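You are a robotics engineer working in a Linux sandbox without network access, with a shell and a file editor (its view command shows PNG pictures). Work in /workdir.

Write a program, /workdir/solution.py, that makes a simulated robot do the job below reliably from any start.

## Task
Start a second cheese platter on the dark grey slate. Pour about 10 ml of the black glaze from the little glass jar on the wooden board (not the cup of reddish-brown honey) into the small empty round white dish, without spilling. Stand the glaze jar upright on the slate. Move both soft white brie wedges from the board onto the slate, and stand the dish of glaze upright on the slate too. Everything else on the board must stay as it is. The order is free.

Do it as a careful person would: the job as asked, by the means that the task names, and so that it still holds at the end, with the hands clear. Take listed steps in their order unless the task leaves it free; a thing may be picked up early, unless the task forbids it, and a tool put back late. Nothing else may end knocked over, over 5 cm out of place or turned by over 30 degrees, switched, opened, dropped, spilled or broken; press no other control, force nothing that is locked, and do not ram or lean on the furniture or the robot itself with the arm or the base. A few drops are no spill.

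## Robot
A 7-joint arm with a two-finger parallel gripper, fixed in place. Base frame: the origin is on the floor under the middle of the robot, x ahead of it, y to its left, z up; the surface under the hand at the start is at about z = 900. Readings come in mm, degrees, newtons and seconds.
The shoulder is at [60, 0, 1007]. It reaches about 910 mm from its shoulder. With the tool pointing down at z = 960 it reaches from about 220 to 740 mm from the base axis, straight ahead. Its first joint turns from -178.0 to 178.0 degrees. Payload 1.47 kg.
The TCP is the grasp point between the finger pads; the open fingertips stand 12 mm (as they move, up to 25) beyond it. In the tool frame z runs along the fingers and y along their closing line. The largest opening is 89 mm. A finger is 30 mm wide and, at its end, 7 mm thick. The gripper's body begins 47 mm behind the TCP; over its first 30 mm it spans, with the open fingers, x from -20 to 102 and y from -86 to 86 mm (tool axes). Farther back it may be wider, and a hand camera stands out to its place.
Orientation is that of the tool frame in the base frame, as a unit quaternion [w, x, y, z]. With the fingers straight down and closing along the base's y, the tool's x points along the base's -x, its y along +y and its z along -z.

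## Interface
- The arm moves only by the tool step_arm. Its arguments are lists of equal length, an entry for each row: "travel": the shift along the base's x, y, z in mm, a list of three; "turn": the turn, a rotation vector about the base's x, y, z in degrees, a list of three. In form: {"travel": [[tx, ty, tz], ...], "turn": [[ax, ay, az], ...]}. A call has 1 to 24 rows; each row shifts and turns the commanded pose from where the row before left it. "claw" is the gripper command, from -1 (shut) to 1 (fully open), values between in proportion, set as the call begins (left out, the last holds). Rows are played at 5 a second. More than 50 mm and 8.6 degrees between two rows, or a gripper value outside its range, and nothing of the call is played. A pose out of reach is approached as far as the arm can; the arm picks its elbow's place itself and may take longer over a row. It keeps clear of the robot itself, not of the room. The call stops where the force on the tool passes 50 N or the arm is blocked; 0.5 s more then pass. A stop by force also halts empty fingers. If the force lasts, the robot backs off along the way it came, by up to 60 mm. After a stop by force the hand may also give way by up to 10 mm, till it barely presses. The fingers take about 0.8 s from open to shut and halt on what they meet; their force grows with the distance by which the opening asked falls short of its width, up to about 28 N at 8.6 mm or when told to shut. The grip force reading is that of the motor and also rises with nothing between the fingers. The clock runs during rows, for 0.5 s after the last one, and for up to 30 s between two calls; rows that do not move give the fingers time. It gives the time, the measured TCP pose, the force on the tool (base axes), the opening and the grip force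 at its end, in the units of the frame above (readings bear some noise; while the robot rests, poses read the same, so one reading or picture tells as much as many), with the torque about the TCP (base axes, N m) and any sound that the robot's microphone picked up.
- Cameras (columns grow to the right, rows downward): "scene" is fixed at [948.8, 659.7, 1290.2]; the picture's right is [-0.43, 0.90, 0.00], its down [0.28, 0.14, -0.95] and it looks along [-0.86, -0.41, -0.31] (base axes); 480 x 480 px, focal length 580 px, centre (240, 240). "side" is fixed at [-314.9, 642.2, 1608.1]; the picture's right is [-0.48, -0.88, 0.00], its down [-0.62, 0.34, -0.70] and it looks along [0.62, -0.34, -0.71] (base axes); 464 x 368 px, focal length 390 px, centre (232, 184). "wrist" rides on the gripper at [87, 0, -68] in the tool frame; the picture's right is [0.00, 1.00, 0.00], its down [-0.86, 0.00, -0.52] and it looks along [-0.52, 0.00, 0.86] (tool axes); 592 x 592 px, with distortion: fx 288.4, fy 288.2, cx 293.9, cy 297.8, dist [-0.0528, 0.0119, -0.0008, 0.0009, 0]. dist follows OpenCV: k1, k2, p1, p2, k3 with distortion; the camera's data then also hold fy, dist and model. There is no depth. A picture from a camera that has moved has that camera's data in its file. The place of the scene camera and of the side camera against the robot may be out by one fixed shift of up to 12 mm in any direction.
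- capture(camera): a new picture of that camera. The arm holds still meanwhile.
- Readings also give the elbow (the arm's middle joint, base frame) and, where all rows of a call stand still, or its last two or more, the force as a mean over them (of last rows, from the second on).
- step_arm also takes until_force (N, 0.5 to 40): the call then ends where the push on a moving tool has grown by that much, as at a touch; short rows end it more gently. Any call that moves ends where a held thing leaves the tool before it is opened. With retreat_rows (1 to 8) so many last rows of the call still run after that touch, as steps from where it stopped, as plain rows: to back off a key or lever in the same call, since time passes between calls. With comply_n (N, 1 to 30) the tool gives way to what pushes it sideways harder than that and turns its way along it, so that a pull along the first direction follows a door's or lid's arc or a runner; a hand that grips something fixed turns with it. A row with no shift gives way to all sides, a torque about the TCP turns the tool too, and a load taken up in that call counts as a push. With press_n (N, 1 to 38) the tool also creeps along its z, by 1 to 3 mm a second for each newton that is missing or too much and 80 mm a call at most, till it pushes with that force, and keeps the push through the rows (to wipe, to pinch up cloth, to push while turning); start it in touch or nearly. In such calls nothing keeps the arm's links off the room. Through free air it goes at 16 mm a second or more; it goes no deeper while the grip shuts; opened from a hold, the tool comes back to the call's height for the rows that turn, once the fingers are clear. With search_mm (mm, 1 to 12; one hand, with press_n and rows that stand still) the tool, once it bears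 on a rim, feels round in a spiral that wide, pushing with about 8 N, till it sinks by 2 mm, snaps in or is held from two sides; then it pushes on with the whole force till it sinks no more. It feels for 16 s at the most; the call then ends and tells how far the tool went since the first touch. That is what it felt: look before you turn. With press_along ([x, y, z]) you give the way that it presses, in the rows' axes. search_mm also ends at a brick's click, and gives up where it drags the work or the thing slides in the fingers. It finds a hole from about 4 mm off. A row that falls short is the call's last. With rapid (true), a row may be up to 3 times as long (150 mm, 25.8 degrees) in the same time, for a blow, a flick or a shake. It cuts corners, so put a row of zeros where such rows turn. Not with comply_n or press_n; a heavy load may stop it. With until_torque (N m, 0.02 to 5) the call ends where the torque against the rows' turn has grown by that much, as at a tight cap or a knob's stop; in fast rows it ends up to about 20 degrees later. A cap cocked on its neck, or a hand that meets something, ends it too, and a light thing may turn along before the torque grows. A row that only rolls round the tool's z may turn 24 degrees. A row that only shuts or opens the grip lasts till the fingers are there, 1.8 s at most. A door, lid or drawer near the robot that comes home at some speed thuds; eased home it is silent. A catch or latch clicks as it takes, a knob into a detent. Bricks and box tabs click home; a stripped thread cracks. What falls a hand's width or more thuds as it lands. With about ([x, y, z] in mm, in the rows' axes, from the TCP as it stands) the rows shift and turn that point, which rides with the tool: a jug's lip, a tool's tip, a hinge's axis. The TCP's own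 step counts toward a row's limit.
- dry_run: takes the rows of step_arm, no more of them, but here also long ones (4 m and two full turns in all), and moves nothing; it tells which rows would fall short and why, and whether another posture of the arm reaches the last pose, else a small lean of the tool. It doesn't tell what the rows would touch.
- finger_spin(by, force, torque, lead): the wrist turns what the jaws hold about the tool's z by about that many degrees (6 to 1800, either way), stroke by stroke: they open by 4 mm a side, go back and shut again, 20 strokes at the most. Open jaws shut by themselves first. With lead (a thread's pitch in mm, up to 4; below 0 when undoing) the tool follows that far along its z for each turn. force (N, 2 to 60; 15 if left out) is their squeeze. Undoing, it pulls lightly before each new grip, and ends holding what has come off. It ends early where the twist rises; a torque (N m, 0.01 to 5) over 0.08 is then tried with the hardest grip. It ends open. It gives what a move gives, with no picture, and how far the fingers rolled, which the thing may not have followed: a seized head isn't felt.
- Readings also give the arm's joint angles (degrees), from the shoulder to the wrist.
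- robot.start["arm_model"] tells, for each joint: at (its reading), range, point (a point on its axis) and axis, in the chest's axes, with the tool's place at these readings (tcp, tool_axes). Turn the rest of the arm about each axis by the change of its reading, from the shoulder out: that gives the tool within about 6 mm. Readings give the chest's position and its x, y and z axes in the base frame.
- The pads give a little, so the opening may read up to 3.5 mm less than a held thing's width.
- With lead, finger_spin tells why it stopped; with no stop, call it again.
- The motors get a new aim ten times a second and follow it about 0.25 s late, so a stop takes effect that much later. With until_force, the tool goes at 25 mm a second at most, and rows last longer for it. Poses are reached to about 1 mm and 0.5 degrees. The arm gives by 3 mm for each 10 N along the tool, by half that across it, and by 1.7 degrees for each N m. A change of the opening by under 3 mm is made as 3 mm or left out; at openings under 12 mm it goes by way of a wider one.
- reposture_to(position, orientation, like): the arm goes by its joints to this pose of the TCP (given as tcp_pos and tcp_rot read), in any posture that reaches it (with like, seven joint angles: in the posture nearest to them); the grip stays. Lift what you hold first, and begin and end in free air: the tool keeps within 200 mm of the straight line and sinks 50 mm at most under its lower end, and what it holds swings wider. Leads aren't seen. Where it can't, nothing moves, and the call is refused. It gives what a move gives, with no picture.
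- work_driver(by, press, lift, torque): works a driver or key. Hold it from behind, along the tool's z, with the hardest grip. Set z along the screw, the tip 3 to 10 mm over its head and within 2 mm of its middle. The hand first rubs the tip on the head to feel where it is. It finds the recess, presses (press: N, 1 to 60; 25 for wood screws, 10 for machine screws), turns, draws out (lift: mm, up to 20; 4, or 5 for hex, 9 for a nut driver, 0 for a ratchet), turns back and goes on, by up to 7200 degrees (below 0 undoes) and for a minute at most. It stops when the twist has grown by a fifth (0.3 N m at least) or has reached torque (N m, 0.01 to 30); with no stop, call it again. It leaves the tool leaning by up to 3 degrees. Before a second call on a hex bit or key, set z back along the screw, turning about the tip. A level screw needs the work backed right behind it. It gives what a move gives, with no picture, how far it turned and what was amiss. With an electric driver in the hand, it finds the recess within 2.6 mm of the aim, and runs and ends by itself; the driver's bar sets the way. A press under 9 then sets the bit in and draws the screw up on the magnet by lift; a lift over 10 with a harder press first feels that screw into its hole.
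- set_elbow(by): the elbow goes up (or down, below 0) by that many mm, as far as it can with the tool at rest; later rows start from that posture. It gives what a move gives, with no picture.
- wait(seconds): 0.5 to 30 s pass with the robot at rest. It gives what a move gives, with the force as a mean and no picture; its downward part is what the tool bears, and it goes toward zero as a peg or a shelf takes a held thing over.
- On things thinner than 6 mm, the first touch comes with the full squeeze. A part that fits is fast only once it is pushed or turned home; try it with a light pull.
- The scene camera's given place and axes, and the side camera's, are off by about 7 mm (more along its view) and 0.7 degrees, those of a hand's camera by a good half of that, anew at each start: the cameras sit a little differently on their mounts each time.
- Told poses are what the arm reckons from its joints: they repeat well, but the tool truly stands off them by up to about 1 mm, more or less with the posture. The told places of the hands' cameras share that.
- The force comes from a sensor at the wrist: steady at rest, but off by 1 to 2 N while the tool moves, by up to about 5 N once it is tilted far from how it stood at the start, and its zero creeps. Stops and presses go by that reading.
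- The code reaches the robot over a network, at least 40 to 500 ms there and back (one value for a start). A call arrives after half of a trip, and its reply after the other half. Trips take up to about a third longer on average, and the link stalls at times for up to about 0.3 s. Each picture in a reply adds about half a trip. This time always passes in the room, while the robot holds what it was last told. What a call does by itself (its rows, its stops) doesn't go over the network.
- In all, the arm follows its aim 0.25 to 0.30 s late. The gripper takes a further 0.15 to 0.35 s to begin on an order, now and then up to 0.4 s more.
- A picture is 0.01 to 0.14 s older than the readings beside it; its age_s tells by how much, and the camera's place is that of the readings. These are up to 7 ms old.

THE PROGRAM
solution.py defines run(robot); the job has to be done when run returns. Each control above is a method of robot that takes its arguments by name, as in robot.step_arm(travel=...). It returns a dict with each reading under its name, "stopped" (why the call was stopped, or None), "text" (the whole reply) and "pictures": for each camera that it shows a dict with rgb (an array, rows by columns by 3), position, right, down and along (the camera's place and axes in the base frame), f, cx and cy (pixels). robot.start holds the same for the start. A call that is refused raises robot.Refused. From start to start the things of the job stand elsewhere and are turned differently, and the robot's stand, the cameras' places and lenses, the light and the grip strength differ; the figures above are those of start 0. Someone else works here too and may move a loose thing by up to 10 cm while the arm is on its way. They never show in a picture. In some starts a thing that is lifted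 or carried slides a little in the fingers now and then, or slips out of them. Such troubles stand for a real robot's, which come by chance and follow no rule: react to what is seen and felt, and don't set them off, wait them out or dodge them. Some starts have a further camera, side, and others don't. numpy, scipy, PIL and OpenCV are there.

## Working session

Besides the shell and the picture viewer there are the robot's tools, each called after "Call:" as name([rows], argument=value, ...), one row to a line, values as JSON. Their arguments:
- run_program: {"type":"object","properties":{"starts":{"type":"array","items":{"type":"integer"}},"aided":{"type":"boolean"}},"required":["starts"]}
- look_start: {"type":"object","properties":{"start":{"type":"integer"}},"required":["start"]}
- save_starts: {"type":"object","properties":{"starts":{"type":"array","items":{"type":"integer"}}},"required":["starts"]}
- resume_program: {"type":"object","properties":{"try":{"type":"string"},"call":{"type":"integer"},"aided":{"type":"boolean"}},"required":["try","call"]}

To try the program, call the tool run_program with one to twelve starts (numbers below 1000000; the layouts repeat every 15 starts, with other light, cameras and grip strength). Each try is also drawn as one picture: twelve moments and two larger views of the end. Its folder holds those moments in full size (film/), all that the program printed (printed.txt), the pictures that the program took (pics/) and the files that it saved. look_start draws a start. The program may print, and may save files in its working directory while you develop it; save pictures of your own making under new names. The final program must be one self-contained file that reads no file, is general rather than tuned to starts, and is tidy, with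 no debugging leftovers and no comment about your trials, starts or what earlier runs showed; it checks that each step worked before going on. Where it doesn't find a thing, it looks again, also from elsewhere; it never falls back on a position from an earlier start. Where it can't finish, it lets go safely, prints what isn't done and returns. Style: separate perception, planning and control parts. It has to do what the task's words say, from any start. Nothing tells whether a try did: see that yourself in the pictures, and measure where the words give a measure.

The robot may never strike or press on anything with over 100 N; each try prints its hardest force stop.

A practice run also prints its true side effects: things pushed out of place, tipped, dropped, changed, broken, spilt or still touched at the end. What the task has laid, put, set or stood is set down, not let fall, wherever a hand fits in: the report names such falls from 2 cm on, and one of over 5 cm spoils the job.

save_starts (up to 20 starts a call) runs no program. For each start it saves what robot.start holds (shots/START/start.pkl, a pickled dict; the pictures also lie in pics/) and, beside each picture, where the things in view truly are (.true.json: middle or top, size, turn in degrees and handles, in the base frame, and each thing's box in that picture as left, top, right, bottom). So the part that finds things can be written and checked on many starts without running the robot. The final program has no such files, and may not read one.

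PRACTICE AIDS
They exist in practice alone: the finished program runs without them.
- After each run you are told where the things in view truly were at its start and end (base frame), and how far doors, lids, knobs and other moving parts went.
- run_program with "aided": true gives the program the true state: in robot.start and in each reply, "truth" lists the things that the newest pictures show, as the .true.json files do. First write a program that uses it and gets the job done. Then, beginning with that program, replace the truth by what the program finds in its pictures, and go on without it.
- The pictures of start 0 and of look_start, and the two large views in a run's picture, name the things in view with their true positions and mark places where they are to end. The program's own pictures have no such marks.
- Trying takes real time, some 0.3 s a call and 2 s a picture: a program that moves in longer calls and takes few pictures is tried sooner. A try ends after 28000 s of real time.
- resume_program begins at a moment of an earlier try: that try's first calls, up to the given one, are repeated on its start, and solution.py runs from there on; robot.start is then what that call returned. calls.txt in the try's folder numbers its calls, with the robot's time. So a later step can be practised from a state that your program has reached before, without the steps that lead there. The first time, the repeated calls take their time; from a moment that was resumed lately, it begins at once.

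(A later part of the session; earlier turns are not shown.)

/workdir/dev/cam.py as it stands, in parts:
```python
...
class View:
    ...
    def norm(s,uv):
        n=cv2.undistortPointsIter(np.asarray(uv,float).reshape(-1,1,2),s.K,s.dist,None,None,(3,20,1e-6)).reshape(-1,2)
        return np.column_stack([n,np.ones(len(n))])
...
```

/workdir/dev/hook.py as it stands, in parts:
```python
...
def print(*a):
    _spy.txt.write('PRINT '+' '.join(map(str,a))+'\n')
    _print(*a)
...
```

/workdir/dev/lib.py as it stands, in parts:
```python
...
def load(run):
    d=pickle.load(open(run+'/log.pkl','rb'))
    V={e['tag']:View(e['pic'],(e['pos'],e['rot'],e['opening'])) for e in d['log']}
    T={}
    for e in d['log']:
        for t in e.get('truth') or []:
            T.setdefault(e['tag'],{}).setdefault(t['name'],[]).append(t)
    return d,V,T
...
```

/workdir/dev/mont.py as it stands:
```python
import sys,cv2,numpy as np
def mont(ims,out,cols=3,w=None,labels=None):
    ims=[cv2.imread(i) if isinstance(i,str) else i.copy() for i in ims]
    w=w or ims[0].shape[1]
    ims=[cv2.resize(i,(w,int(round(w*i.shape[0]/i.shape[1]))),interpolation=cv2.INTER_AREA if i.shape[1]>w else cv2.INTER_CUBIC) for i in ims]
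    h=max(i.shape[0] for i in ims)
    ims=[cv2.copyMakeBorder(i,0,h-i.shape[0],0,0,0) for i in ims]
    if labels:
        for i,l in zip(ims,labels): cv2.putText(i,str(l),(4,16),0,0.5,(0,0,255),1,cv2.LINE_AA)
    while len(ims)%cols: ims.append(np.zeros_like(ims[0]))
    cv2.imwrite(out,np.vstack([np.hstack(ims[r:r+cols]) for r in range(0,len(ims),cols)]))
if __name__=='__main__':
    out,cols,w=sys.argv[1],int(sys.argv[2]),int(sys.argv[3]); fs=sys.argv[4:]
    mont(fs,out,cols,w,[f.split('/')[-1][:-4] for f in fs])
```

```bash
cd /workdir && cat src/40_task.py; cat dev/hook.py; cat tr.sh
```

```text
class Eyes:
    """The hand camera."""

    def __init__(self, robot, arm):
        self.robot, self.arm = robot, arm
        pos, rot = arm.measured()
        self.mount = (np.array(robot.start["pictures"]["wrist"]["position"]) - pos) @ rot
        self.error = np.zeros(6)

    def start_views(self):
        hand = (*self.arm.measured(), self.arm.opening)
        return [View(picture, hand if name == "wrist" else None) for name, picture in self.robot.start["pictures"].items()]

    def look(self):
        view = View(self.robot.capture(camera="wrist")["pictures"]["wrist"], (*self.arm.measured(), self.arm.opening))
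        view.correct(self.error)
        return view

    def look_at(self, pose):
        """A picture from `pose`, or from as near to it as the arm gets, with the fingers out of the way."""
        with suppress(OutOfReach):
            self.arm.travel(pose)
        if self.arm.opening < FULL_OPENING - 5.0:
            self.arm.grip(FULL_OPENING)
        return self.look()

    def look_from(self, eye):
        return self.look_at(viewing_poses(self.mount, eye)[0])

    def calibrate(self, views):
        self.error = mounting_error(views)


# ------------------------------------------------------------------ the job

@dataclass(frozen=True)
class Kind:
    """How a kind of thing is found and taken."""
    name: str
    find: Callable
    grasps: Callable
    soft: bool = False


DISH = Kind("dish", find_dishes, dish_grasps)
JAR = Kind("glaze jar", find_jars, jar_grasps)
WEDGE = Kind("brie wedge", find_wedges, wedge_grasps, soft=True)


@dataclass(eq=False)
class Item:
    """One of the four things to be moved."""
    kind: Kind
    place: np.ndarray = None  # where it was last seen or let go
    tries: int = 0
    on_slate: Thing = None  # as it stands there, once that has been seen


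ATTEMPTS = 5
LOOK_Z = BOARD_Z + 195.0
HOVER = 45.0

FIRST_TILT, LAST_TILT = 18.0, 90.0
STEEPEST_VIEW = 66.0  # beyond this tilt the dish's wall hides the pool from the camera
FLOOR_COVERED, POOL_ENOUGH, POOL_AMPLE = 25.0, 26.0, 29.5  # radii of the pool at about 7, 8 and 13 ml
TILT_AFTER_COVERED = 5.0  # each degree gives some 0.55 ml


class Platter:
    def __init__(self, robot):
        self.arm = Arm(robot)
        self.eyes = Eyes(robot, self.arm)
        self.items = self.dish, self.jar, *self.wedges = Item(DISH), Item(JAR), Item(WEDGE), Item(WEDGE)
        self.board = self.slate = None
        self.views = []  # the overviews, and last the newest view of the slate
        self.hold = self.heights = None
        self.final_tilt = None
        self.poured = False

    # -- looking

    def survey(self):
        """Look over the counter, calibrate the hand camera and note where the things are."""
        guess = find_board(self.eyes.start_views())
        line = bearing(self.arm.measured()[0] if guess is None else guess)
        wide = []
        for swings in ((40.0, 0.0, -35.0), (-70.0, 75.0)):
            wide += [self.eyes.look_from(overview_eye(line + swing)) for swing in swings]
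            board, self.slate = find_board(wide), find_slate(wide)
            if board is not None and self.slate is not None:
                break
        else:
            raise Trouble("the board and the slate were not both found")
        close = [self.eyes.look_at(pose) for pose in calibration_poses(self.eyes.mount, board)]
        self.eyes.calibrate(wide + close)
        self.board, self.slate, self.views = outline_board(wide, board), find_slate(wide) or self.slate, wide + wide[-1:]
        for items, views, near, within in (([self.dish], wide, at_height(SHOULDER, COUNTER_Z), 850.0),
                                           ([self.jar], close[::-1], board, 300.0), (self.wedges, close[::-1], board, 300.0)):
            places = self._easiest_first(items[0].kind, views, near, within, len(items))
            for item, place in zip(items, chain(places, repeat(places[0] if places else board))):
                item.place = place

    @staticmethod
    def _easiest_first(kind, views, near, within, count):
        """The places of up to `count` things of a kind, from the first view that shows most."""
        options = []
        for view in views:
            things = kind.find(view, near, within)[:count]
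            if len(things) > len(options):
                options = [(grasp_effort(kind.grasps(thing), room_around(view, thing)), thing.foot) for thing in things]
            if len(options) == count:
                break
        return ranked(options)

    def inspect_slate(self):
        """Find the slate anew; gives a view of it."""
        centre = self.slate.centre
        for eye in [at_height(centre, SLATE_Z + 290.0) - 30.0 * toward(bearing(centre))] + search_eyes(centre):
            view = self.eyes.look_from(eye)
            slate = find_slate([view])
            if slate is not None:
                self.slate, self.views[-1] = slate, view
                return view
        raise Trouble("the slate was not found")

    def neighbours(self, item):
        return [other.on_slate for other in self.items if other is not item and other.on_slate]

    def sightings(self, item, view, near, within):
        """What may be the item in this view, leaving out the other things that stand on the slate."""
        return [thing for thing in item.kind.find(view, near, within)
                if not any(other.covers(thing.foot) for other in self.neighbours(item))]

    def locate(self, item):
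        """Find the item, wherever it has got to, and measure it from straight above."""
        for hint in chain([item.place], self._search(item)):
            for _ in range(3):
                view = self.eyes.look_from(at_height(hint, LOOK_Z))
                things = self.sightings(item, view, hint, 140.0)
                if not things:
                    break
                thing = min(things, key=lambda thing: apart(thing.foot, hint))
                hint = at_height(thing.foot, ground_at(thing.foot, self.board, self.slate))
                if apart(hint, view.pos) < 15.0 and hint[2] == thing.foot[2]:
                    item.place = hint
                    return thing, view
        raise Trouble(f"the {item.kind.name} was not found")

    def _search(self, item):
        for eye in search_eyes(item.place):
            view = self.eyes.look_from(eye)
            things = [thing for ground in (BOARD_Z, COUNTER_Z) for thing in self.sightings(item, view, at_height(eye, ground), 400.0)
                      if 200.0 < apart(thing.foot, SHOULDER) < 850.0]
            yield from ranked((apart(thing.foot, item.place), thing.foot) for thing in things)[:3]

    def take_stock(self):
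        """See which of the things that were set down on the slate stand on it now."""
        before = self.slate
        view = self.inspect_slate()
        for item in self.items:
            if before.margin(item.place) > 0:
                item.place = self.slate.point(before.local(item.place))
                things = self.sightings(item, view, item.place, 20.0)
                item.on_slate = None
                with suppress(Trouble):
                    thing = things[0] if things else self.locate(item)[0]
                    if self.slate.margin(thing.outline).min() > 3.0:
                        item.on_slate, item.place = thing, thing.foot

    # -- handling

    def pick(self, item):
        """Take the item and lift it off the ground."""
        arm, kind = self.arm, item.kind
        thing, view = self.locate(item)
        grasps = ranked(grasp_options(kind.grasps(thing), room_around(view, thing)))
        grasp = next((grasp for grasp in grasps[:30] if arm.can_follow([grasp.pose.moved(2 * HOVER * UP), grasp.pose])), None)
        if grasp is None:
            raise Trouble(f"the {kind.name} is out of reach")
        self.heights = terrain(self.views + [view], self.board, self.slate, self.neighbours(item), thing)
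        arm.travel(grasp.pose.moved(2 * HOVER * UP))
        arm.go(grasp.pose.moved(HOVER * UP))
        if not any(thing.shift_to(again) < 5.0 for again in kind.find(self.eyes.look(), thing.foot, 20.0)):
            raise Trouble(f"the {kind.name} is no longer where it was")
        arm.grip(grasp.opening)
        if arm.feel(grasp.pose, 4.0, 12.0) and arm.feel(grasp.pose, 5.0, 5.0):
            raise Trouble(f"something is in the way of the fingers at the {kind.name}")
        self.hold, item.on_slate = Hold(thing, grasp), None
        if kind.soft:
            arm.pinch_gently(grasp.width)
        else:
            arm.grip(0.0)
        self.check_hold()
        arm.go(grasp.pose.moved(CARRY_CLEARANCE * UP), speed=25.0)
        self.check_hold()

    def holding(self):
        return self.hold is not None and self.arm.squeeze > 1.0 and self.arm.opening > max(2.5, 0.6 * self.hold.grasp.width)

    def check_hold(self):
        if not self.holding():
            raise Trouble("the fingers have lost their hold")

    def carry_over(self, pose):
        """Bring the held thing, slowly and low, over the place that `pose` gives it."""
        self.arm.follow(low_route(self.hold, self.arm.pose, pose, self.heights), speed=60.0, spin=20.0)
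        self.check_hold()

    def set_down(self, pose):
        """Lower the held thing to `pose`, or till it is borne, let go and lift the hand clear."""
        arm = self.arm
        near = pose.moved(CARRY_CLEARANCE * UP)
        if arm.pose.pos[2] > near.pos[2] + 1.0 and arm.feel(near, 4.5, 20.0) and arm.feel(near, 5.0, 5.0):
            raise Trouble("something is in the way under the hand")
        for force in (3.0, 4.5):
            if not arm.feel(pose.moved(-1.5 * UP), force, 5.0) or arm.pose.pos[2] < pose.pos[2] + 2.5:
                break
        self.release()

    def release(self):
        self.arm.grip(self.hold.grasp.opening)
        self.hold = None
        self.arm.go(self.arm.pose.moved(HOVER * UP), speed=60.0)

    def stand_on_slate(self, item):
        poses = set_down_poses(self.hold, self.slate, self.neighbours(item))
        pose = next((pose for pose in poses[:30] if self.arm.can_follow([pose.moved(60.0 * UP), pose])), None)
        if pose is None:
            raise Trouble(f"there is no free place on the slate for the {item.kind.name}")
        self.carry_over(pose)
        self.eyes.look()
        place = self.hold.thing_at(pose).foot
        self.set_down(pose)
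        item.place = place

    def let_go_safely(self):
        """Put whatever is held back where it came from, else down where it is, and lift the hand clear."""
        with suppress(Trouble):
            if self.holding():
                self.carry_over(self.hold.grasp.pose)
                self.set_down(self.hold.grasp.pose)
        with suppress(Trouble):
            if self.holding():
                foot = self.hold.thing_at(self.arm.pose).foot
                self.arm.feel(self.arm.pose.moved((COUNTER_Z - foot[2]) * UP), 4.0, 8.0)
            if self.hold is not None:
                self.release()
            self.arm.rise()

    # -- pouring

    def pour(self, dish):
        """Tip the jar in small steps till the pool in the dish shows that enough has run."""
        arm, hold = self.arm, self.hold
        heading = next((heading for heading in pour_headings(hold, dish)
                        if arm.can_follow([pour_pose(hold, dish, heading, tilt) for tilt in (0.0, 40.0, 80.0)])), None)
        if heading is None:
            raise Trouble("the dish is out of reach for pouring")

        def tip(tilt, spin=12.0):
            arm.go(pour_pose(hold, dish, heading, tilt), speed=60.0, spin=spin, about=lip_of(hold))

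        self.carry_over(pour_pose(hold, dish, heading, 0.0))
        tip(0.0)
        tilt = FIRST_TILT
        try:
            while not self.poured:
                tip(tilt)
                arm.rest(3.5)
                self.check_hold()
                if tilt > STEEPEST_VIEW:
                    tip(STEEPEST_VIEW - 10.0)
                view = self.eyes.look()
                dish_now = follow_dish(view, dish)
                if dish_now is None:
                    raise Trouble("the dish is no longer under the jar")
                dish = dish_now
                tilt = self.next_tilt(tilt, pool_radius(view, dish))
        finally:
            if self.holding():
                for tilt, spin, drip in ((20.0, 25.0, 3.0), (0.0, 12.0, 2.0)):
                    tip(tilt, spin)
                    arm.rest(drip)

    def next_tilt(self, tilt, pool):
        """Judge the amount by the pool. Once it covers the dish's floor it hardly widens any more,
        so the rest is measured out by the jar's tilt."""
        if self.final_tilt is None and pool > FLOOR_COVERED:
            self.final_tilt = tilt + TILT_AFTER_COVERED
        left = np.inf if self.final_tilt is None else self.final_tilt - tilt
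        self.poured = pool > POOL_AMPLE or (left <= 0 and pool > POOL_ENOUGH) or left <= -4.0
        if tilt >= LAST_TILT and not self.poured:
            raise Trouble("the jar gives no more glaze")
        step = 2.0 if pool > 1.0 or tilt > 32.0 else 4.0
        return tilt + (min(step, left) if left > 0 else step)

    # -- the steps

    def is_to_pour(self, item):
        return item is self.jar and not self.poured and self.dish.on_slate is not None

    def is_due(self, item):
        return item.tries < ATTEMPTS and (item.on_slate is None or self.is_to_pour(item))

    def bring(self, item):
        self.pick(item)
        if self.is_to_pour(item):
            self.pour(self.dish.on_slate)
        self.stand_on_slate(item)

    def work(self):
        self.survey()
        while item := next(filter(self.is_due, self.items), None):
            item.tries += 1
            try:
                self.bring(item)
            except Trouble as trouble:
                print(f"Trying again: {trouble}.")
                if self.hold is not None and not self.holding():
                    foot = self.hold.thing_at(self.arm.pose).foot
                    item.place = at_height(foot, ground_at(foot, self.board, self.slate))
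                self.let_go_safely()
            self.take_stock()

    def left_undone(self):
        return ([] if self.poured else ["the glaze is not poured"]) + [
            f"a {item.kind.name} is not on the slate" for item in self.items if item.on_slate is None]


def run(robot):
    platter = Platter(robot)
    try:
        platter.work()
    except (Trouble, robot.Refused) as trouble:
        print(f"Stopped: {trouble}.")
        platter.let_go_safely()
    undone = platter.left_undone()
    print(f"Not done: {'; '.join(undone)}." if undone else "The platter is started.")


# ---- development only
import pickle, time as _time, traceback
DUMP = __DUMP__
class _Spy:
    def __init__(s, robot):
        s.r=robot; s.start=robot.start; s.Refused=robot.Refused; s.log=[]; s.last=robot.start; s.n=0; s.txt=open('trace.txt','w')
    def __getattr__(s, name):
        def call(**k):
            s.n+=1
            try: o=getattr(s.r,name)(**k)
            except s.Refused as e:
                s.txt.write(f'{s.n} REFUSED {name} {e} {k}\n'); raise
            if name=='capture':
                w,x,y,z=s.last['tcp_rot']
                import inspect
                tag='/'.join(f.function for f in inspect.stack()[1:6] if not f.function.startswith(('look','<','run','_real','work')))
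                s.log.append(dict(tag=f'{s.n}:{tag}',pic=o['pictures']['wrist'],truth=o.get('truth'),pos=np.array(s.last['tcp_pos']),rot=Rotation.from_quat([x,y,z,w]).as_matrix(),opening=s.last['gripper_width']))
                s.txt.write(f"{s.n} capture {tag} "+str([(t['name'][:9],t['centre'],t.get('tilt')) for t in o.get('truth') or [] if t['name'] in('small glaze jar','dip dish','brie wedge')])+'\n')
            elif name!='dry_run':
                s.last=o
                s.txt.write(f"{s.n} {name} t={o['t']} rows={len(k.get('travel',[]))} uf={k.get('until_force')} claw={k.get('claw') if k.get('claw') is None else round((k['claw']+1)*44.5,1)} pos={o['tcp_pos']} w={o['gripper_width']} g={o['grasp_force']} F={o['ft_force']} j={np.round(o['joint angles']).astype(int).tolist()} stop={o['stopped']} {o.get('sound','')} {[q for q in o if q not in s.start and q!='mean force']}\n")
            else:
                s.txt.write(f"{s.n} dry_run {o['text'][:200] if 'would fall short' in o else 'ok'}\n")
            s.txt.flush()
            return o
        return call
_print=print
def print(*a):
    _spy.txt.write('PRINT '+' '.join(map(str,a))+'\n')
    _print(*a)
_nt=Platter.next_tilt
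def _next(self,tilt,pool):
    _pours.append((tilt,round(pool,1))); _spy.txt.write(f'PRINT pour {tilt} {pool:.1f}\n'); return _nt(self,tilt,pool)
Platter.next_tilt=_next
_pours=[]
_board=[0]; _cp=calibration_poses
def calibration_poses(c,b):
    _board[0]=bearing(b); return _cp(c,b)
_real=run
_P=Platter
def Platter(robot):
    global _p
    _p=_P(robot); return _p
def run(robot):
    global _spy
    _spy=_Spy(robot)
    try:
        _real(_spy)
    except Exception:
        _print(traceback.format_exc()[-900:])
    _print('t',_spy.last['t'],' '.join(f'{a:.0f}:{b}' for a,b in _pours if b>14))
    pickle.dump(dict(start=robot.start,log=_spy.log),open('log.pkl','wb')); pickle.dump(_p.eyes.error,open('err.pkl','wb'))
    if DUMP and _p.poured: _dump(_p)
def _dump(p):
    a=p.arm
    p.pick(p.dish)
    h=p.hold; b=_board[0]+28
    spot=at_height(SHOULDER,1010)+470*toward(b)
    q=h.standing(spot,b); a.go(a.pose.moved(40*UP)); a.go(q)
    s=np.sign(q.roll)
    a.go(replace(q,roll=q.roll-s*115,lean=q.lean),spin=30); a.rest(12)
#!/bin/bash
grep -v "dry_run ok" $1/trace.txt | sed -e 's/uf=None //; s/claw=None //; s/stop=None//; s/small gla/J/; s/dip dish/D/; s/brie wedg/W/g; s/\.0\b//g; s/\["joints allow.*//; s/step_arm/sa/; s/, None//g; s/ \[\]$//; s/, /,/g' | cut -c1-${2:-170}
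```

```bash
cd /workdir && ls runs | tail -30; ./tr.sh runs/020_start52 200 | sed -n 40,120p
```

```text
014_start30
015_start30
016_start31
016_start33
016_start35
016_start41
016_start43
017_start43
018_start43
018_start46
018_start47
018_start49
018_start50
018_start51
018_start52
018_start53
018_start54
018_start55
018_start57
018_start59
019_start52
020_start52
020_start60
020_start61
020_start62
020_start63
020_start64
020_start65
020_start66
021_start52
42 sa t=73.8 rows=2 claw=89 pos=[217.7,327.1,1097.8] w=88.3 g=0.1 F=[-0.2,1,-0.3] j=[41,-49,16,144,20,54,-16]   
43 wait t=75.1 rows=0 pos=[217.7,327.1,1097.8] w=88.3 g=0.2 F=[-0.2,1.1,-0.3] j=[41,-49,16,144,20,54,-16]  
44 capture inspect_slate/take_stock [('J',[441,579,935],0),('D',[264,471,924],0),('W',[521,514,926]),('W',[509,560,926])]
45 reposture_to t=77.7 rows=0 pos=[420.1,543.4,1066.2] w=88.3 g=0 F=[-0.1,1,-0.3] j=[58,12,-1,97,1,41,0]  
46 sa t=79.3 rows=4 pos=[419.1,543.6,1009.2] w=88.3 g=0.2 F=[0.1,1.3,-0.4] j=[57,14,-1,104,1,32,0]   
47 capture locate/pick [('J',[441,579,935],0),('D',[264,471,924],0),('W',[521,514,926]),('W',[509,560,926])]
49 sa t=81.3 rows=2 pos=[419.1,543.4,1015.9] w=88.3 g=0 F=[0,1.2,-0.6] j=[57,14,-1,103,1,33,0]   
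50 sa t=82.6 rows=3 pos=[419.3,543.7,1066.4] w=88.3 g=0 F=[0.2,1.3,-0.2] j=[57,12,0,97,0,41,0]   
51 reposture_to t=84.8 rows=0 pos=[444.9,571.8,1066.4] w=88.3 g=0.1 F=[-0.2,0.5,-0.5] j=[12,43,56,68,0,64,-64]  
52 sa t=86.1 rows=3 pos=[444.6,571.5,1036.1] w=88.3 g=0 F=[-0.1,0.7,-0.3] j=[10,44,56,74,1,59,-66]   
53 sa t=87.5 rows=3 pos=[444,571.7,991.2] w=88.3 g=0.1 F=[-0.1,0.4,-0.1] j=[9,45,56,79,1,53,-68]   
54 capture pick/bring [('J',[441,579,935],0),('D',[264,471,924],0),('W',[521,514,926]),('W',[509,560,926])]
55 sa t=89.6 rows=2 claw=58 pos=[444,571.7,991.4] w=57.6 g=0.1 F=[-0.1,0.4,-0.1] j=[9,45,56,79,1,53,-68]   
56 wait t=90.9 rows=0 pos=[444,571.7,991.4] w=57.6 g=0 F=[-0.1,0.3,-0.2] j=[9,45,56,79,1,53,-68]  
57 sa t=95.4 rows=19 uf=4 pos=[444.7,571.6,944.9] w=57.6 g=0.1 F=[0.1,0.5,-0.3] j=[9,48,54,83,0,48,-70]   
58 sa t=97.7 rows=2 claw=0 pos=[444.4,571.8,945.5] w=42.4 g=27.4 F=[-0.1,0.4,-0.2] j=[9,48,54,83,0,48,-70]   
59 wait t=99 rows=0 pos=[444.5,571.8,945.5] w=42.4 g=27.7 F=[0,0.3,-0.2] j=[9,48,54,83,0,48,-70]  
60 sa t=100.9 rows=6 pos=[444,571.5,958] w=42.4 g=27.4 F=[-0.2,0.4,-1.2] j=[9,47,55,82,0,49,-70]   
62 sa t=105.4 rows=17 pos=[416.4,552.9,976.4] w=36.8 g=28 F=[5.4,3.2,14.3] j=[9,24,50,112,8,16,-40]   
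PRINT Trying again: the arm does not reach that far.
63 sa t=109.4 rows=16 pos=[439,570.2,976.2] w=36.4 g=27.8 F=[-2.5,-5.8,15.7] j=[10,45,55,81,1,52,-68]   
64 sa t=110.7 rows=5 uf=4.5 pos=[439.4,570.2,976.5] w=36.4 g=27.9 F=[0,-0.6,2.2] j=[10,45,54,80,0,53,-68] stop=stopped in row 3: the force on the tool changed by as much as was asked; the commanded po
65 sa t=112.7 rows=18 uf=5 pos=[438.4,571.3,976.4] w=36.4 g=27.9 F=[0.3,0.7,0.2] j=[9,46,55,81,1,52,-69] stop=stopped in row 6: the force on the tool changed by as much as was asked; the commanded pos
66 sa t=114 rows=22 uf=4 pos=[437.9,570.4,976.6] w=36.4 g=28.4 F=[0.1,0.8,0.9] j=[9,45,55,82,1,51,-68] stop=stopped in row 3: the force on the tool changed by as much as was asked; the commanded pose 
67 sa t=115.7 rows=2 claw=58 pos=[438,570.4,976.7] w=58.3 g=0 F=[-0.1,0.6,-0.2] j=[9,45,55,82,1,51,-68]   
68 wait t=117 rows=0 pos=[437.9,570.4,976.6] w=58.3 g=0 F=[-0.2,0.6,-0.3] j=[9,45,55,82,1,51,-68]  
69 sa t=119.2 rows=7 pos=[437.7,570.2,1021.5] w=58.3 g=0 F=[0,0.5,-0.2] j=[9,43,56,78,2,56,-66]   
70 sa t=120.5 rows=3 pos=[437.5,570.2,1065.3] w=58.3 g=0 F=[0,0.7,-0.4] j=[11,42,56,71,2,62,-64]   
71 reposture_to t=123.2 rows=0 pos=[216.9,327,1097.4] w=58.3 g=0 F=[0.1,1.2,-0.1] j=[42,-49,16,144,20,55,-16]  
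72 sa t=125 rows=2 claw=89 pos=[217,327.2,1097.5] w=88.8 g=0 F=[0.1,1.2,-0.2] j=[42,-49,16,144,20,55,-16]   
73 wait t=126.2 rows=0 pos=[217,327.2,1097.5] w=88.8 g=0.1 F=[0.1,1.2,-0.2] j=[42,-49,16,144,20,55,-16]  
74 capture inspect_slate/take_stock [('J',[434,578,935],0),('D',[264,471,924],0),('W',[521,514,926]),('W',[509,560,926])]
75 reposture_to t=129 rows=0 pos=[419.7,544.8,1065.8] w=88.8 g=0.1 F=[-0.1,1.5,0] j=[55,12,2,97,0,41,0]  
76 sa t=130.6 rows=4 pos=[419.1,543.6,1010.4] w=88.8 g=0.1 F=[0.2,1.2,-0.2] j=[55,14,2,104,-1,32,0]   
77 capture locate/pick [('J',[434,578,935],0),('D',[264,471,924],0),('W',[521,514,926]),('W',[509,560,926])]
79 sa t=132.6 rows=2 pos=[418.8,543.5,1016] w=88.8 g=0 F=[0.2,1.1,-0.3] j=[55,14,2,103,-1,33,0]   
80 sa t=134.1 rows=4 pos=[431,570,1036.8] w=88.8 g=0.1 F=[0.2,1.5,-0.3] j=[48,15,9,103,13,23,-21]   
81 sa t=135.5 rows=3 pos=[430.9,569.9,992.1] w=88.8 g=0.1 F=[0.4,1.5,-0.3] j=[50,18,8,107,17,16,-25]   
82 capture pick/bring [('J',[434,578,935],0),('D',[264,471,924],0),('W',[521,514,926]),('W',[509,560,926])]
83 sa t=137.3 rows=2 claw=58 pos=[430.8,569.9,992.3] w=58 g=0.1 F=[0.3,1.5,-0.3] j=[50,18,8,107,17,16,-25]   
84 wait t=138.6 rows=0 pos=[430.8,569.9,992.4] w=58 g=0 F=[0.3,1.4,-0.4] j=[50,18,8,107,17,16,-25]  
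85 sa t=143.2 rows=19 uf=4 pos=[431.2,569.9,946.5] w=58 g=0.1 F=[0.4,1.5,-0.4] j=[48,22,10,109,19,10,-28]   
86 sa t=145.5 rows=2 claw=0 pos=[431.2,569.9,946.6] w=42.4 g=27.1 F=[0.4,1.4,-0.4] j=[48,22,10,109,19,10,-28]   
87 wait t=146.8 rows=0 pos=[431.2,569.9,946.6] w=42.4 g=28 F=[0.4,1.4,-0.4] j=[48,22,10,109,19,10,-28]  
88 sa t=148.7 rows=6 pos=[431.1,569.6,958.9] w=42.4 g=28 F=[0.3,1.4,-1.3] j=[48,21,10,109,18,12,-27]   
90 sa t=153 rows=16 pos=[347.4,508,957.2] w=42 g=27.3 F=[0.2,1.1,-1.3] j=[27,7,32,125,48,20,-70]   
91 sa t=156.9 rows=16 pos=[269.2,450.3,981.4] w=42 g=27 F=[0,0.8,-1.1] j=[26,-10,29,134,58,43,-91]   
92 sa t=158.1 rows=2 pos=[269.2,450.4,980.2] w=42 g=26.8 F=[0.2,0.7,-1] j=[26,-10,29,134,58,43,-91]   
93 sa t=161.4 rows=13 pos=[269.5,448.6,988] w=42 g=26.9 F=[0,0.6,-0.8] j=[22,-7,36,125,28,49,-64]   
94 wait t=165.6 rows=0 pos=[269.6,448.6,987.9] w=42 g=26.8 F=[0,0.6,-0.7] j=[22,-7,36,125,28,49,-64]  
95 capture pour/bring [('J',[268,453,975],18),('D',[264,471,924],0),('W',[521,514,926]),('W',[509,560,926])]
PRINT pour 18 3
96 sa t=167.3 rows=3 pos=[270.2,449.5,989] w=42 g=26.5 F=[0.1,0.5,-0.8] j=[22,-7,36,124,25,50,-62]   
97 wait t=171.4 rows=0 pos=[270.2,449.5,988.9] w=42 g=26.8 F=[0.1,0.6,-0.9] j=[22,-7,36,124,25,50,-62]  
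98 capture pour/bring [('J',[269,454,975],20),('D',[264,471,924],0),('W',[521,514,926]),('W',[509,560,926])]
PRINT pour 20 2.4
99 sa t=173.1 rows=3 pos=[270.4,449.6,989.4] w=42 g=27.1 F=[0.1,0.6,-0.9] j=[22,-6,37,122,22,52,-59]   
100 wait t=177.3 rows=0 pos=[270.3,449.6,989.5] w=42 g=26.8 F=[0,0.5,-1.1] j=[22,-6,37,122,22,52,-59]  
101 capture pour/bring [('J',[269,453,976],22),('D',[264,471,924],0),('W',[521,514,926]),('W',[509,560,926])]
PRINT pour 22 2.1
102 sa t=179 rows=3 pos=[270.2,449,989.9] w=42 g=26.9 F=[0.1,0.8,-1] j=[22,-5,38,121,18,53,-57]   
103 wait t=183.2 rows=0 pos=[270.3,448.9,989.8] w=42 g=26.9 F=[0,0.6,-1] j=[22,-5,38,121,18,53,-57]  
104 capture pour/bring [('J',[269,452,976],24),('D',[264,471,924],0),('W',[521,514,926]),('W',[509,560,926])]
PRINT pour 24 0
105 sa t=185.1 rows=4 pos=[270.2,449.2,990.6] w=42 g=27.1 F=[0,0.5,-0.7] j=[22,-3,39,118,12,56,-52]   
106 wait t=189.2 rows=0 pos=[270.3,449.1,990.6] w=42 g=26.7 F=[0.2,0.4,-0.8] j=[22,-3,39,118,13,56,-52]  
107 capture pour/bring [('J',[270,452,977],28),('D',[264,471,924],0),('W',[521,514,926]),('W',[509,560,926])]
PRINT pour 28 0
108 sa t=191.1 rows=4 pos=[270.2,449.5,991.1] w=42 g=26.8 F=[0.1,0.4,-1] j=[23,0,40,115,7,60,-47]   
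109 wait t=195.3 rows=0 pos=[270.3,449.3,991.5] w=42 g=27.1 F=[0.1,0.4,-1] j=[23,0,40,115,7,60,-47]  
110 capture pour/bring [('J',[270,451,977],32),('D',[264,471,924],0),('W',[521,514,926]),('W',[509,560,926])]
PRINT pour 32 0
111 sa t=197.2 rows=4 pos=[270.1,450.2,992.4] w=42 g=26.4 F=[0.1,0.2,-0.8] j=[24,3,41,111,1,64,-42]   
112 wait t=201.4 rows=0 pos=[270.3,450.1,992.3] w=42 g=26.8 F=[0.1,0.2,-0.7] j=[24,3,41,111,1,64,-42]  
113 capture pour/bring [('J',[270,451,978],36),('D',[264,471,924],0),('W',[521,514,926]),('W',[509,560,926])]
PRINT pour 36 0
114 sa t=203 rows=3 pos=[270.1,450.6,992.9] w=42 g=27.3 F=[0.3,0.3,-0.8] j=[25,4,41,110,-1,66,-41]   
115 wait t=207.2 rows=0 pos=[270.2,450.4,992.6] w=42 g=27.1 F=[0.3,0.3,-0.8] j=[25,4,41,110,-1,66,-41]  
116 capture pour/bring [('J',[270,450,978],38),('D',[264,471,924],0),('W',[521,514,926]),('W',[509,560,926])]
PRINT pour 38 5.3
117 sa t=208.9 rows=3 pos=[270.2,450.6,992.4] w=42 g=27 F=[0.1,0.3,-0.8] j=[25,5,41,108,-4,68,-39]   
```

```bash
cd /workdir && cat dev/t20.py; cat dev/lib.py; cat dev/t18.py; grep -l "left the tool" runs/*/trace.txt
```

```text
from lib import *
np.set_printoptions(precision=0,suppress=True)
def ref(d,V,T,k):
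    e=[e for e in d['log'] if e['tag']==k][0]; c=np.array(T[k]['small glaze jar'][0]['centre']); return V[k],round_thing(c,c[2]-19.5,21.,39.)
for r in sys.argv[1:]:
    d,V,T=loadc(r); k=[k for k in V if 'stand_on' in k][1]; v,th=ref(d,V,T,k); t0=time.time()
    K=[k for k in V if 'pour' in k][::2]
    print(r[-2:],' '.join(str(slide_of(th,v,V[q])) for q in K).replace('. ',' ').replace('.]',']').replace('  ',' '),round((time.time()-t0)/len(K),2))
    if r.endswith('020_start52'):
        w=copy(v); e=[e for e in d['log'] if e['tag']==k][0]; p=dict(e['pic']); p['rgb']=cv2.imread('../runs/021_start52/wrist_x.png')[...,::-1]
        print('slid',slide_of(th,v,View(p,(e['pos'],e['rot'],36.8))))
import glob,pickle,sys,time
sys.path.insert(0,'/workdir/dev')
from mont import mont
for _f in sorted(glob.glob('/workdir/src/*.py')): exec(compile(open(_f).read(),_f,'exec'))
def load(run):
    d=pickle.load(open(run+'/log.pkl','rb'))
    V={e['tag']:View(e['pic'],(e['pos'],e['rot'],e['opening'])) for e in d['log']}
    T={}
    for e in d['log']:
        for t in e.get('truth') or []:
            T.setdefault(e['tag'],{}).setdefault(t['name'],[]).append(t)
    return d,V,T
def bgr(a,g=150): return np.clip(a[...,::-1]*g,0,255).astype(np.uint8).copy()
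RUNS=sorted(glob.glob('/workdir/runs/012_start*'))
def loadc(r):
    d,V,T=load(r); e=pickle.load(open(r+'/err.pkl','rb'))
    for v in V.values(): v.correct(e)
    return d,V,T
def tr(T,name,tag=None):
    for k in ([tag] if tag else T):
        if name in T.get(k,{}): return T[k][name]
from lib import *
I=[cv2.imread('../runs/021_start52/wrist_x.png')[150:520,110:480]]; L=['slid']
for r,idx in (('020_start52',(1,)),('020_start64',(0,1,2,3)),('020_start60',(0,1,2))):
    d,V,T=loadc('../runs/'+r); K=[k for k in V if 'stand_on' in k]
    for i in idx: I.append(V[K[i]].raw[150:520,110:480,::-1].copy()); L.append(r[-2:]+' '+K[i][:8])
K=[k for k in V if 'pour' in k]
for i in (0,8,-1): I.append(V[K[i]].raw[150:520,110:480,::-1].copy()); L.append('pour')
mont(I,'../tmp/a.png',4,370,L)
runs/018_start43/trace.txt
runs/018_start52/trace.txt
runs/018_start55/trace.txt
runs/020_start61/trace.txt
```

```bash
cd /workdir && for r in 018_start43 018_start52 018_start55 020_start61; do echo == $r; ./tr.sh runs/$r 220 | grep -B4 -A4 "left the tool"; done
```

```text
== 018_start43
189 sa t=339.7 rows=2 claw=48.5 pos=[698.2,-6.2,990.3] w=48.8 g=0.1 F=[-0.6,-1,-1.2] j=[4,22,-3,89,-6,55,26]   
190 sa t=344.2 rows=19 uf=4 pos=[698.4,-5.7,945.4] w=48.8 g=0 F=[-0.4,-1,-0.9] j=[4,24,-3,94,-6,49,27]   
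191 sa t=345.7 rows=2 claw=36.5 pos=[698.3,-5.7,945.3] w=36.8 g=0 F=[-0.5,-1.2,-1] j=[4,24,-3,94,-6,49,27]   
192 sa t=346.9 rows=2 claw=33.3 pos=[698.2,-5.8,945.5] w=33.6 g=7.3 F=[-0.7,-1.2,-0.3] j=[4,24,-3,94,-6,49,27]   
193 sa t=348.3 rows=8 pos=[698.2,-6.1,982.3] w=32.8 g=0.1 F=[-0.5,-0.8,-0.9] j=[4,22,-3,90,-6,54,27] stop=stopped in row 5: the held thing left the tool; the commanded pose is now the measured one  
PRINT Trying again: the arm stopped in row 5: the held thing left the tool; the commanded pose is now the measured one.
194 sa t=350.1 rows=2 claw=48.5 pos=[698,-6.1,982.6] w=48 g=0 F=[-0.3,-0.9,-1] j=[4,22,-3,90,-6,54,27]   
195 sa t=352.2 rows=7 pos=[697.8,-6.3,1027] w=48 g=0 F=[-0.5,-1,-1.2] j=[4,21,-3,84,-5,61,26]   
196 sa t=353.5 rows=3 pos=[697.7,-6.6,1065.9] w=48 g=0.1 F=[-0.3,-1,-1.1] j=[4,21,-3,78,-5,67,25]   
197 REFUSED reposture_to it found no way there; nothing moved {'position': [315.5392170992712,-207.9206101942892,1097.6798877849287],'orientation': [0.08679115319151082,0.909997618630889,-0.3239089933582122,0.24383312702
== 018_start52
50 sa t=80.8 rows=2 claw=58 pos=[445,571.5,992.6] w=57.6 g=0.1 F=[-0.1,0.4,-0.2] j=[10,46,56,78,0,54,-67]   
51 sa t=85.3 rows=19 uf=4 pos=[444.8,571.6,946.7] w=57.6 g=0.1 F=[-0.1,0.7,-0.1] j=[9,48,54,82,0,49,-69]   
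52 sa t=87.6 rows=2 claw=0 pos=[444.5,571.6,946.5] w=42.4 g=27.1 F=[-0.3,0.5,0] j=[9,48,54,82,0,49,-69]   
53 sa t=89.9 rows=8 pos=[445.1,571.5,1000.9] w=42.4 g=27.9 F=[-0.1,0.6,-1.1] j=[10,45,56,77,0,55,-67]   
55 sa t=93.6 rows=13 pos=[337,523.9,1001.3] w=31.9 g=0 F=[0.1,1.3,-0.5] j=[4,4,58,126,16,13,-25] stop=stopped in row 13: the held thing left the tool; the commanded pose is now the measured one  
PRINT Trying again: the arm stopped in row 13: the held thing left the tool; the commanded pose is now the measured one.
56 sa t=95.7 rows=2 claw=58 pos=[337.2,523.9,1001.2] w=57.6 g=0.1 F=[0.2,1.4,-0.5] j=[4,4,58,126,16,13,-25]   
57 sa t=97.9 rows=7 pos=[336.9,523.7,1046.4] w=58 g=0.2 F=[0.1,1.4,-0.6] j=[3,-3,58,122,24,21,-29]   
58 sa t=99 rows=2 pos=[337,524.2,1065.7] w=57.6 g=0 F=[0,1.3,-0.6] j=[3,-4,57,120,25,25,-29]   
59 reposture_to t=100.8 rows=0 pos=[216.9,327.1,1097.6] w=57.6 g=0.1 F=[0,0.9,-0.5] j=[42,-49,16,144,21,54,-17]  
== 018_start55
166 sa t=323.8 rows=2 claw=48.8 pos=[461.5,595,991.1] w=48.9 g=0.1 F=[0.2,-0.3,0.2] j=[62,44,-7,54,-4,70,37]   
167 sa t=328.4 rows=19 uf=4 pos=[461.8,594.7,944.7] w=48.9 g=0.1 F=[0.2,-0.2,0.4] j=[62,44,-7,62,-5,62,38]   
168 sa t=330.2 rows=2 claw=36.8 pos=[461.8,594.8,944.9] w=36.9 g=0 F=[-0.3,-0.3,0] j=[62,44,-7,62,-5,62,38]   
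169 sa t=331.4 rows=2 claw=33.6 pos=[461.8,595,945.4] w=32.4 g=13.1 F=[-0.4,-0.4,1.1] j=[62,44,-7,62,-5,62,38]   
170 sa t=332.5 rows=8 pos=[461.8,594.8,952.5] w=33.9 g=2.3 F=[-0.1,-0.2,-0.2] j=[62,43,-7,61,-5,63,38] stop=stopped in row 2: the held thing left the tool; the commanded pose is now the measured one  
PRINT Trying again: the arm stopped in row 2: the held thing left the tool; the commanded pose is now the measured one.
171 sa t=334.1 rows=4 pos=[461.3,595.2,999.4] w=33.9 g=2.1 F=[0,-0.4,-0.4] j=[62,45,-6,51,-4,72,37]   
172 sa t=335.3 rows=2 pos=[461.5,595.1,999.4] w=33.9 g=2.2 F=[-0.1,-0.4,-0.2] j=[62,45,-6,51,-4,72,37]   
173 sa t=338.1 rows=10 uf=4.5 pos=[460.8,595.6,958.9] w=33.9 g=2.4 F=[-0.1,-0.6,-0.1] j=[62,44,-6,59,-5,66,38]   
174 sa t=341.5 rows=16 uf=3 pos=[461.6,595.2,951.6] w=33.9 g=2.5 F=[0.3,-0.1,1] j=[62,44,-6,60,-5,64,38] stop=stopped in row 13: the force on the tool changed by as much as was asked; the commanded pose now lies on the r
== 020_start61
201 sa t=345.5 rows=2 claw=31.7 pos=[497.4,560.2,945.8] w=33.2 g=6.5 F=[-0.2,-0.1,-0.1] j=[57,41,-5,66,-5,61,34]   
202 wait t=346.7 rows=0 pos=[497.4,560.2,945.8] w=33.2 g=6.2 F=[-0.2,-0.2,0.1] j=[57,41,-5,66,-5,61,34]  
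203 sa t=348.1 rows=2 claw=39.3 pos=[497.4,560.2,945.8] w=38.7 g=0 F=[-0.1,-0.1,-0.3] j=[57,41,-5,66,-5,61,34]   
204 wait t=349.3 rows=0 pos=[497.4,560.2,945.8] w=38.7 g=0.1 F=[0,0,-0.4] j=[57,41,-5,66,-5,61,34]  
205 sa t=351.1 rows=2 claw=32.9 pos=[497.8,561,945.9] w=33.7 g=3.1 F=[-0.3,-0.2,0.4] j=[57,41,-5,65,-5,61,34] stop=stopped in row 2: the held thing left the tool; the commanded pose is now the measured one  
206 wait t=352.3 rows=0 pos=[497.8,561,946] w=34.1 g=3.7 F=[-0.3,0,0] j=[57,41,-5,65,-5,61,34]  
207 sa t=353.5 rows=2 claw=38.5 pos=[497.8,561,945.9] w=38.7 g=0.1 F=[-0.3,0.1,-0.4] j=[57,41,-5,65,-5,61,34]   
208 wait t=354.9 rows=0 pos=[497.8,561,946] w=38.7 g=0.1 F=[-0.3,0,-0.3] j=[57,41,-5,65,-5,61,34]  
209 sa t=356.1 rows=2 claw=32.1 pos=[497.8,561,946.2] w=33.7 g=5 F=[-0.4,0,0.1] j=[57,41,-5,65,-5,61,34]   
```

```bash
cd /workdir/dev && cat > t21.py <<'E'
import glob,pickle,sys,numpy as np
np.set_printoptions(precision=0,suppress=True)
for r in sorted(glob.glob('../runs/01[4-9]_start*')+glob.glob('../runs/020_start*')):
    try: d=pickle.load(open(r+'/log.pkl','rb'))
    except Exception: continue
    L=[]
    for e in d['log']:
        if 'pour' in e['tag'] or 'stand_on' in e['tag']:
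            for t in e.get('truth') or []:
                if t['name'] in('small glaze jar','dip dish','brie wedge'):
                    l=(np.array(t['centre'])-e['pos'])@e['rot']
                    if np.linalg.norm(l)<50 and not('pour' in e['tag'] and t['name']!='small glaze jar'): L.append((t['name'][:3],'pour' in e['tag'],l,t.get('tilt')))
    P=np.array([l for n,p,l,_ in L if p])
    print(r[-11:], (P[0],P[-1],np.ptp(P,axis=0)) if len(P) else '', ' '.join(f'{n}{l}{t}' for n,p,l,t in L if not p))
E
python t21.py | sed 's/array//g; s/\. / /g; s/\.,/,/g; s/\.\]/]/g; s/  */ /g'
```

```text
016_start31 (([-2, 1, 11]), ([-1, 0, 11]), ([1, 1, 1])) 
016_start33 (([-1, -1, 13]), ([-1, -1, 13]), ([1, 1, 1])) 
016_start35 (([-1, -0, 12]), ([-1, -0, 12]), ([1, 1, 1])) 
016_start41 (([-0, -0, 14]), ([-1, 0, 13]), ([1, 1, 1])) 
016_start43 
018_start43 (([-1, 1, 13]), ([-1, -0, 13]), ([1, 1, 1])) sma[-2 0 13]0 bri[19 -5 27]None bri[ 5 4 22]None
018_start46 (([-1, 0, 12]), ([-1, -0, 12]), ([1, 1, 1])) sma[-1 0 12]0 bri[11 5 23]None bri[ 5 4 23]None
018_start47 (([ 0, -1, 14]), ([-0, 0, 12]), ([1, 1, 1])) sma[-1 -1 12]0 bri[14 5 25]None bri[ 9 5 23]None
018_start49 (([-1, 0, 14]), ([-2, 1, 13]), ([1, 1, 1])) sma[-1 -0 15]0 bri[11 5 24]None bri[ 5 4 22]None
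018_start50 (([-1, 0, 13]), ([-2, 0, 13]), ([2, 1, 1])) sma[-2 0 13]1 bri[11 4 23]None bri[ 7 5 23]None
018_start51 (([-1, 0, 12]), ([-1, -0, 12]), ([1, 1, 1])) sma[-2 -0 12]0 bri[16 -5 25]None bri[ 6 3 22]None
018_start52 bri[11 5 24]None bri[ 6 4 22]None
018_start53 (([-1, -0, 13]), ([-1, -0, 13]), ([1, 1, 1])) sma[-2 0 14]4 bri[13 4 23]None bri[ 6 4 22]None
018_start54 (([-0, -0, 13]), ([-2, -0, 13]), ([1, 1, 1])) sma[-0 0 13]0 bri[13 4 24]None bri[ 8 4 24]None
018_start55 (([-1, 1, 12]), ([-1, 0, 13]), ([1, 1, 1])) sma[-1 -0 13]0 bri[17 -5 27]None bri[ 7 4 23]None
018_start57 (([-2, -0, 13]), ([-1, -0, 13]), ([1, 1, 1])) sma[-1 0 13]0 bri[12 4 24]None bri[ 7 4 23]None
018_start59 (([-1, 0, 13]), ([-1, -0, 12]), ([1, 1, 1])) sma[-1 1 12]0 bri[12 5 25]None bri[ 7 5 22]None
020_start52 (([-1, -0, 14]), ([-0, 0, 14]), ([1, 1, 1])) sma[-0 -0 14]0 bri[12 5 25]None bri[ 7 4 23]None
020_start60 (([-0, 0, 14]), ([-1, -0, 14]), ([1, 1, 1])) sma[ 0 0 14]0 bri[17 -5 26]None bri[ 6 4 24]None
020_start61 (([-1, -0, 12]), ([-1, 0, 13]), ([1, 1, 1])) sma[-1 1 12]0 bri[11 4 23]None bri[ 7 4 23]None
020_start62 (([-1, 0, 13]), ([-1, -0, 13]), ([1, 1, 1])) sma[-1 -0 13]0 bri[12 5 24]None bri[ 6 4 22]None
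020_start63 (([-1, -0, 13]), ([-1, -0, 13]), ([1, 1, 1])) sma[-1 -0 13]0 bri[11 4 25]None bri[ 5 4 23]None
020_start64 (([-1, -0, 13]), ([-1, -0, 13]), ([1, 1, 1])) sma[-1 0 13]0 bri[12 5 25]None bri[ 8 4 23]None
020_start65 (([-2, 0, 13]), ([-1, 0, 13]), ([1, 1, 1])) sma[-1 0 13]0 bri[11 5 24]None bri[ 6 5 23]None
020_start66 (([-2, 0, 12]), ([-1, -0, 13]), ([1, 1, 1])) sma[-0 0 13]0 bri[12 5 24]None bri[ 6 4 23]None
```

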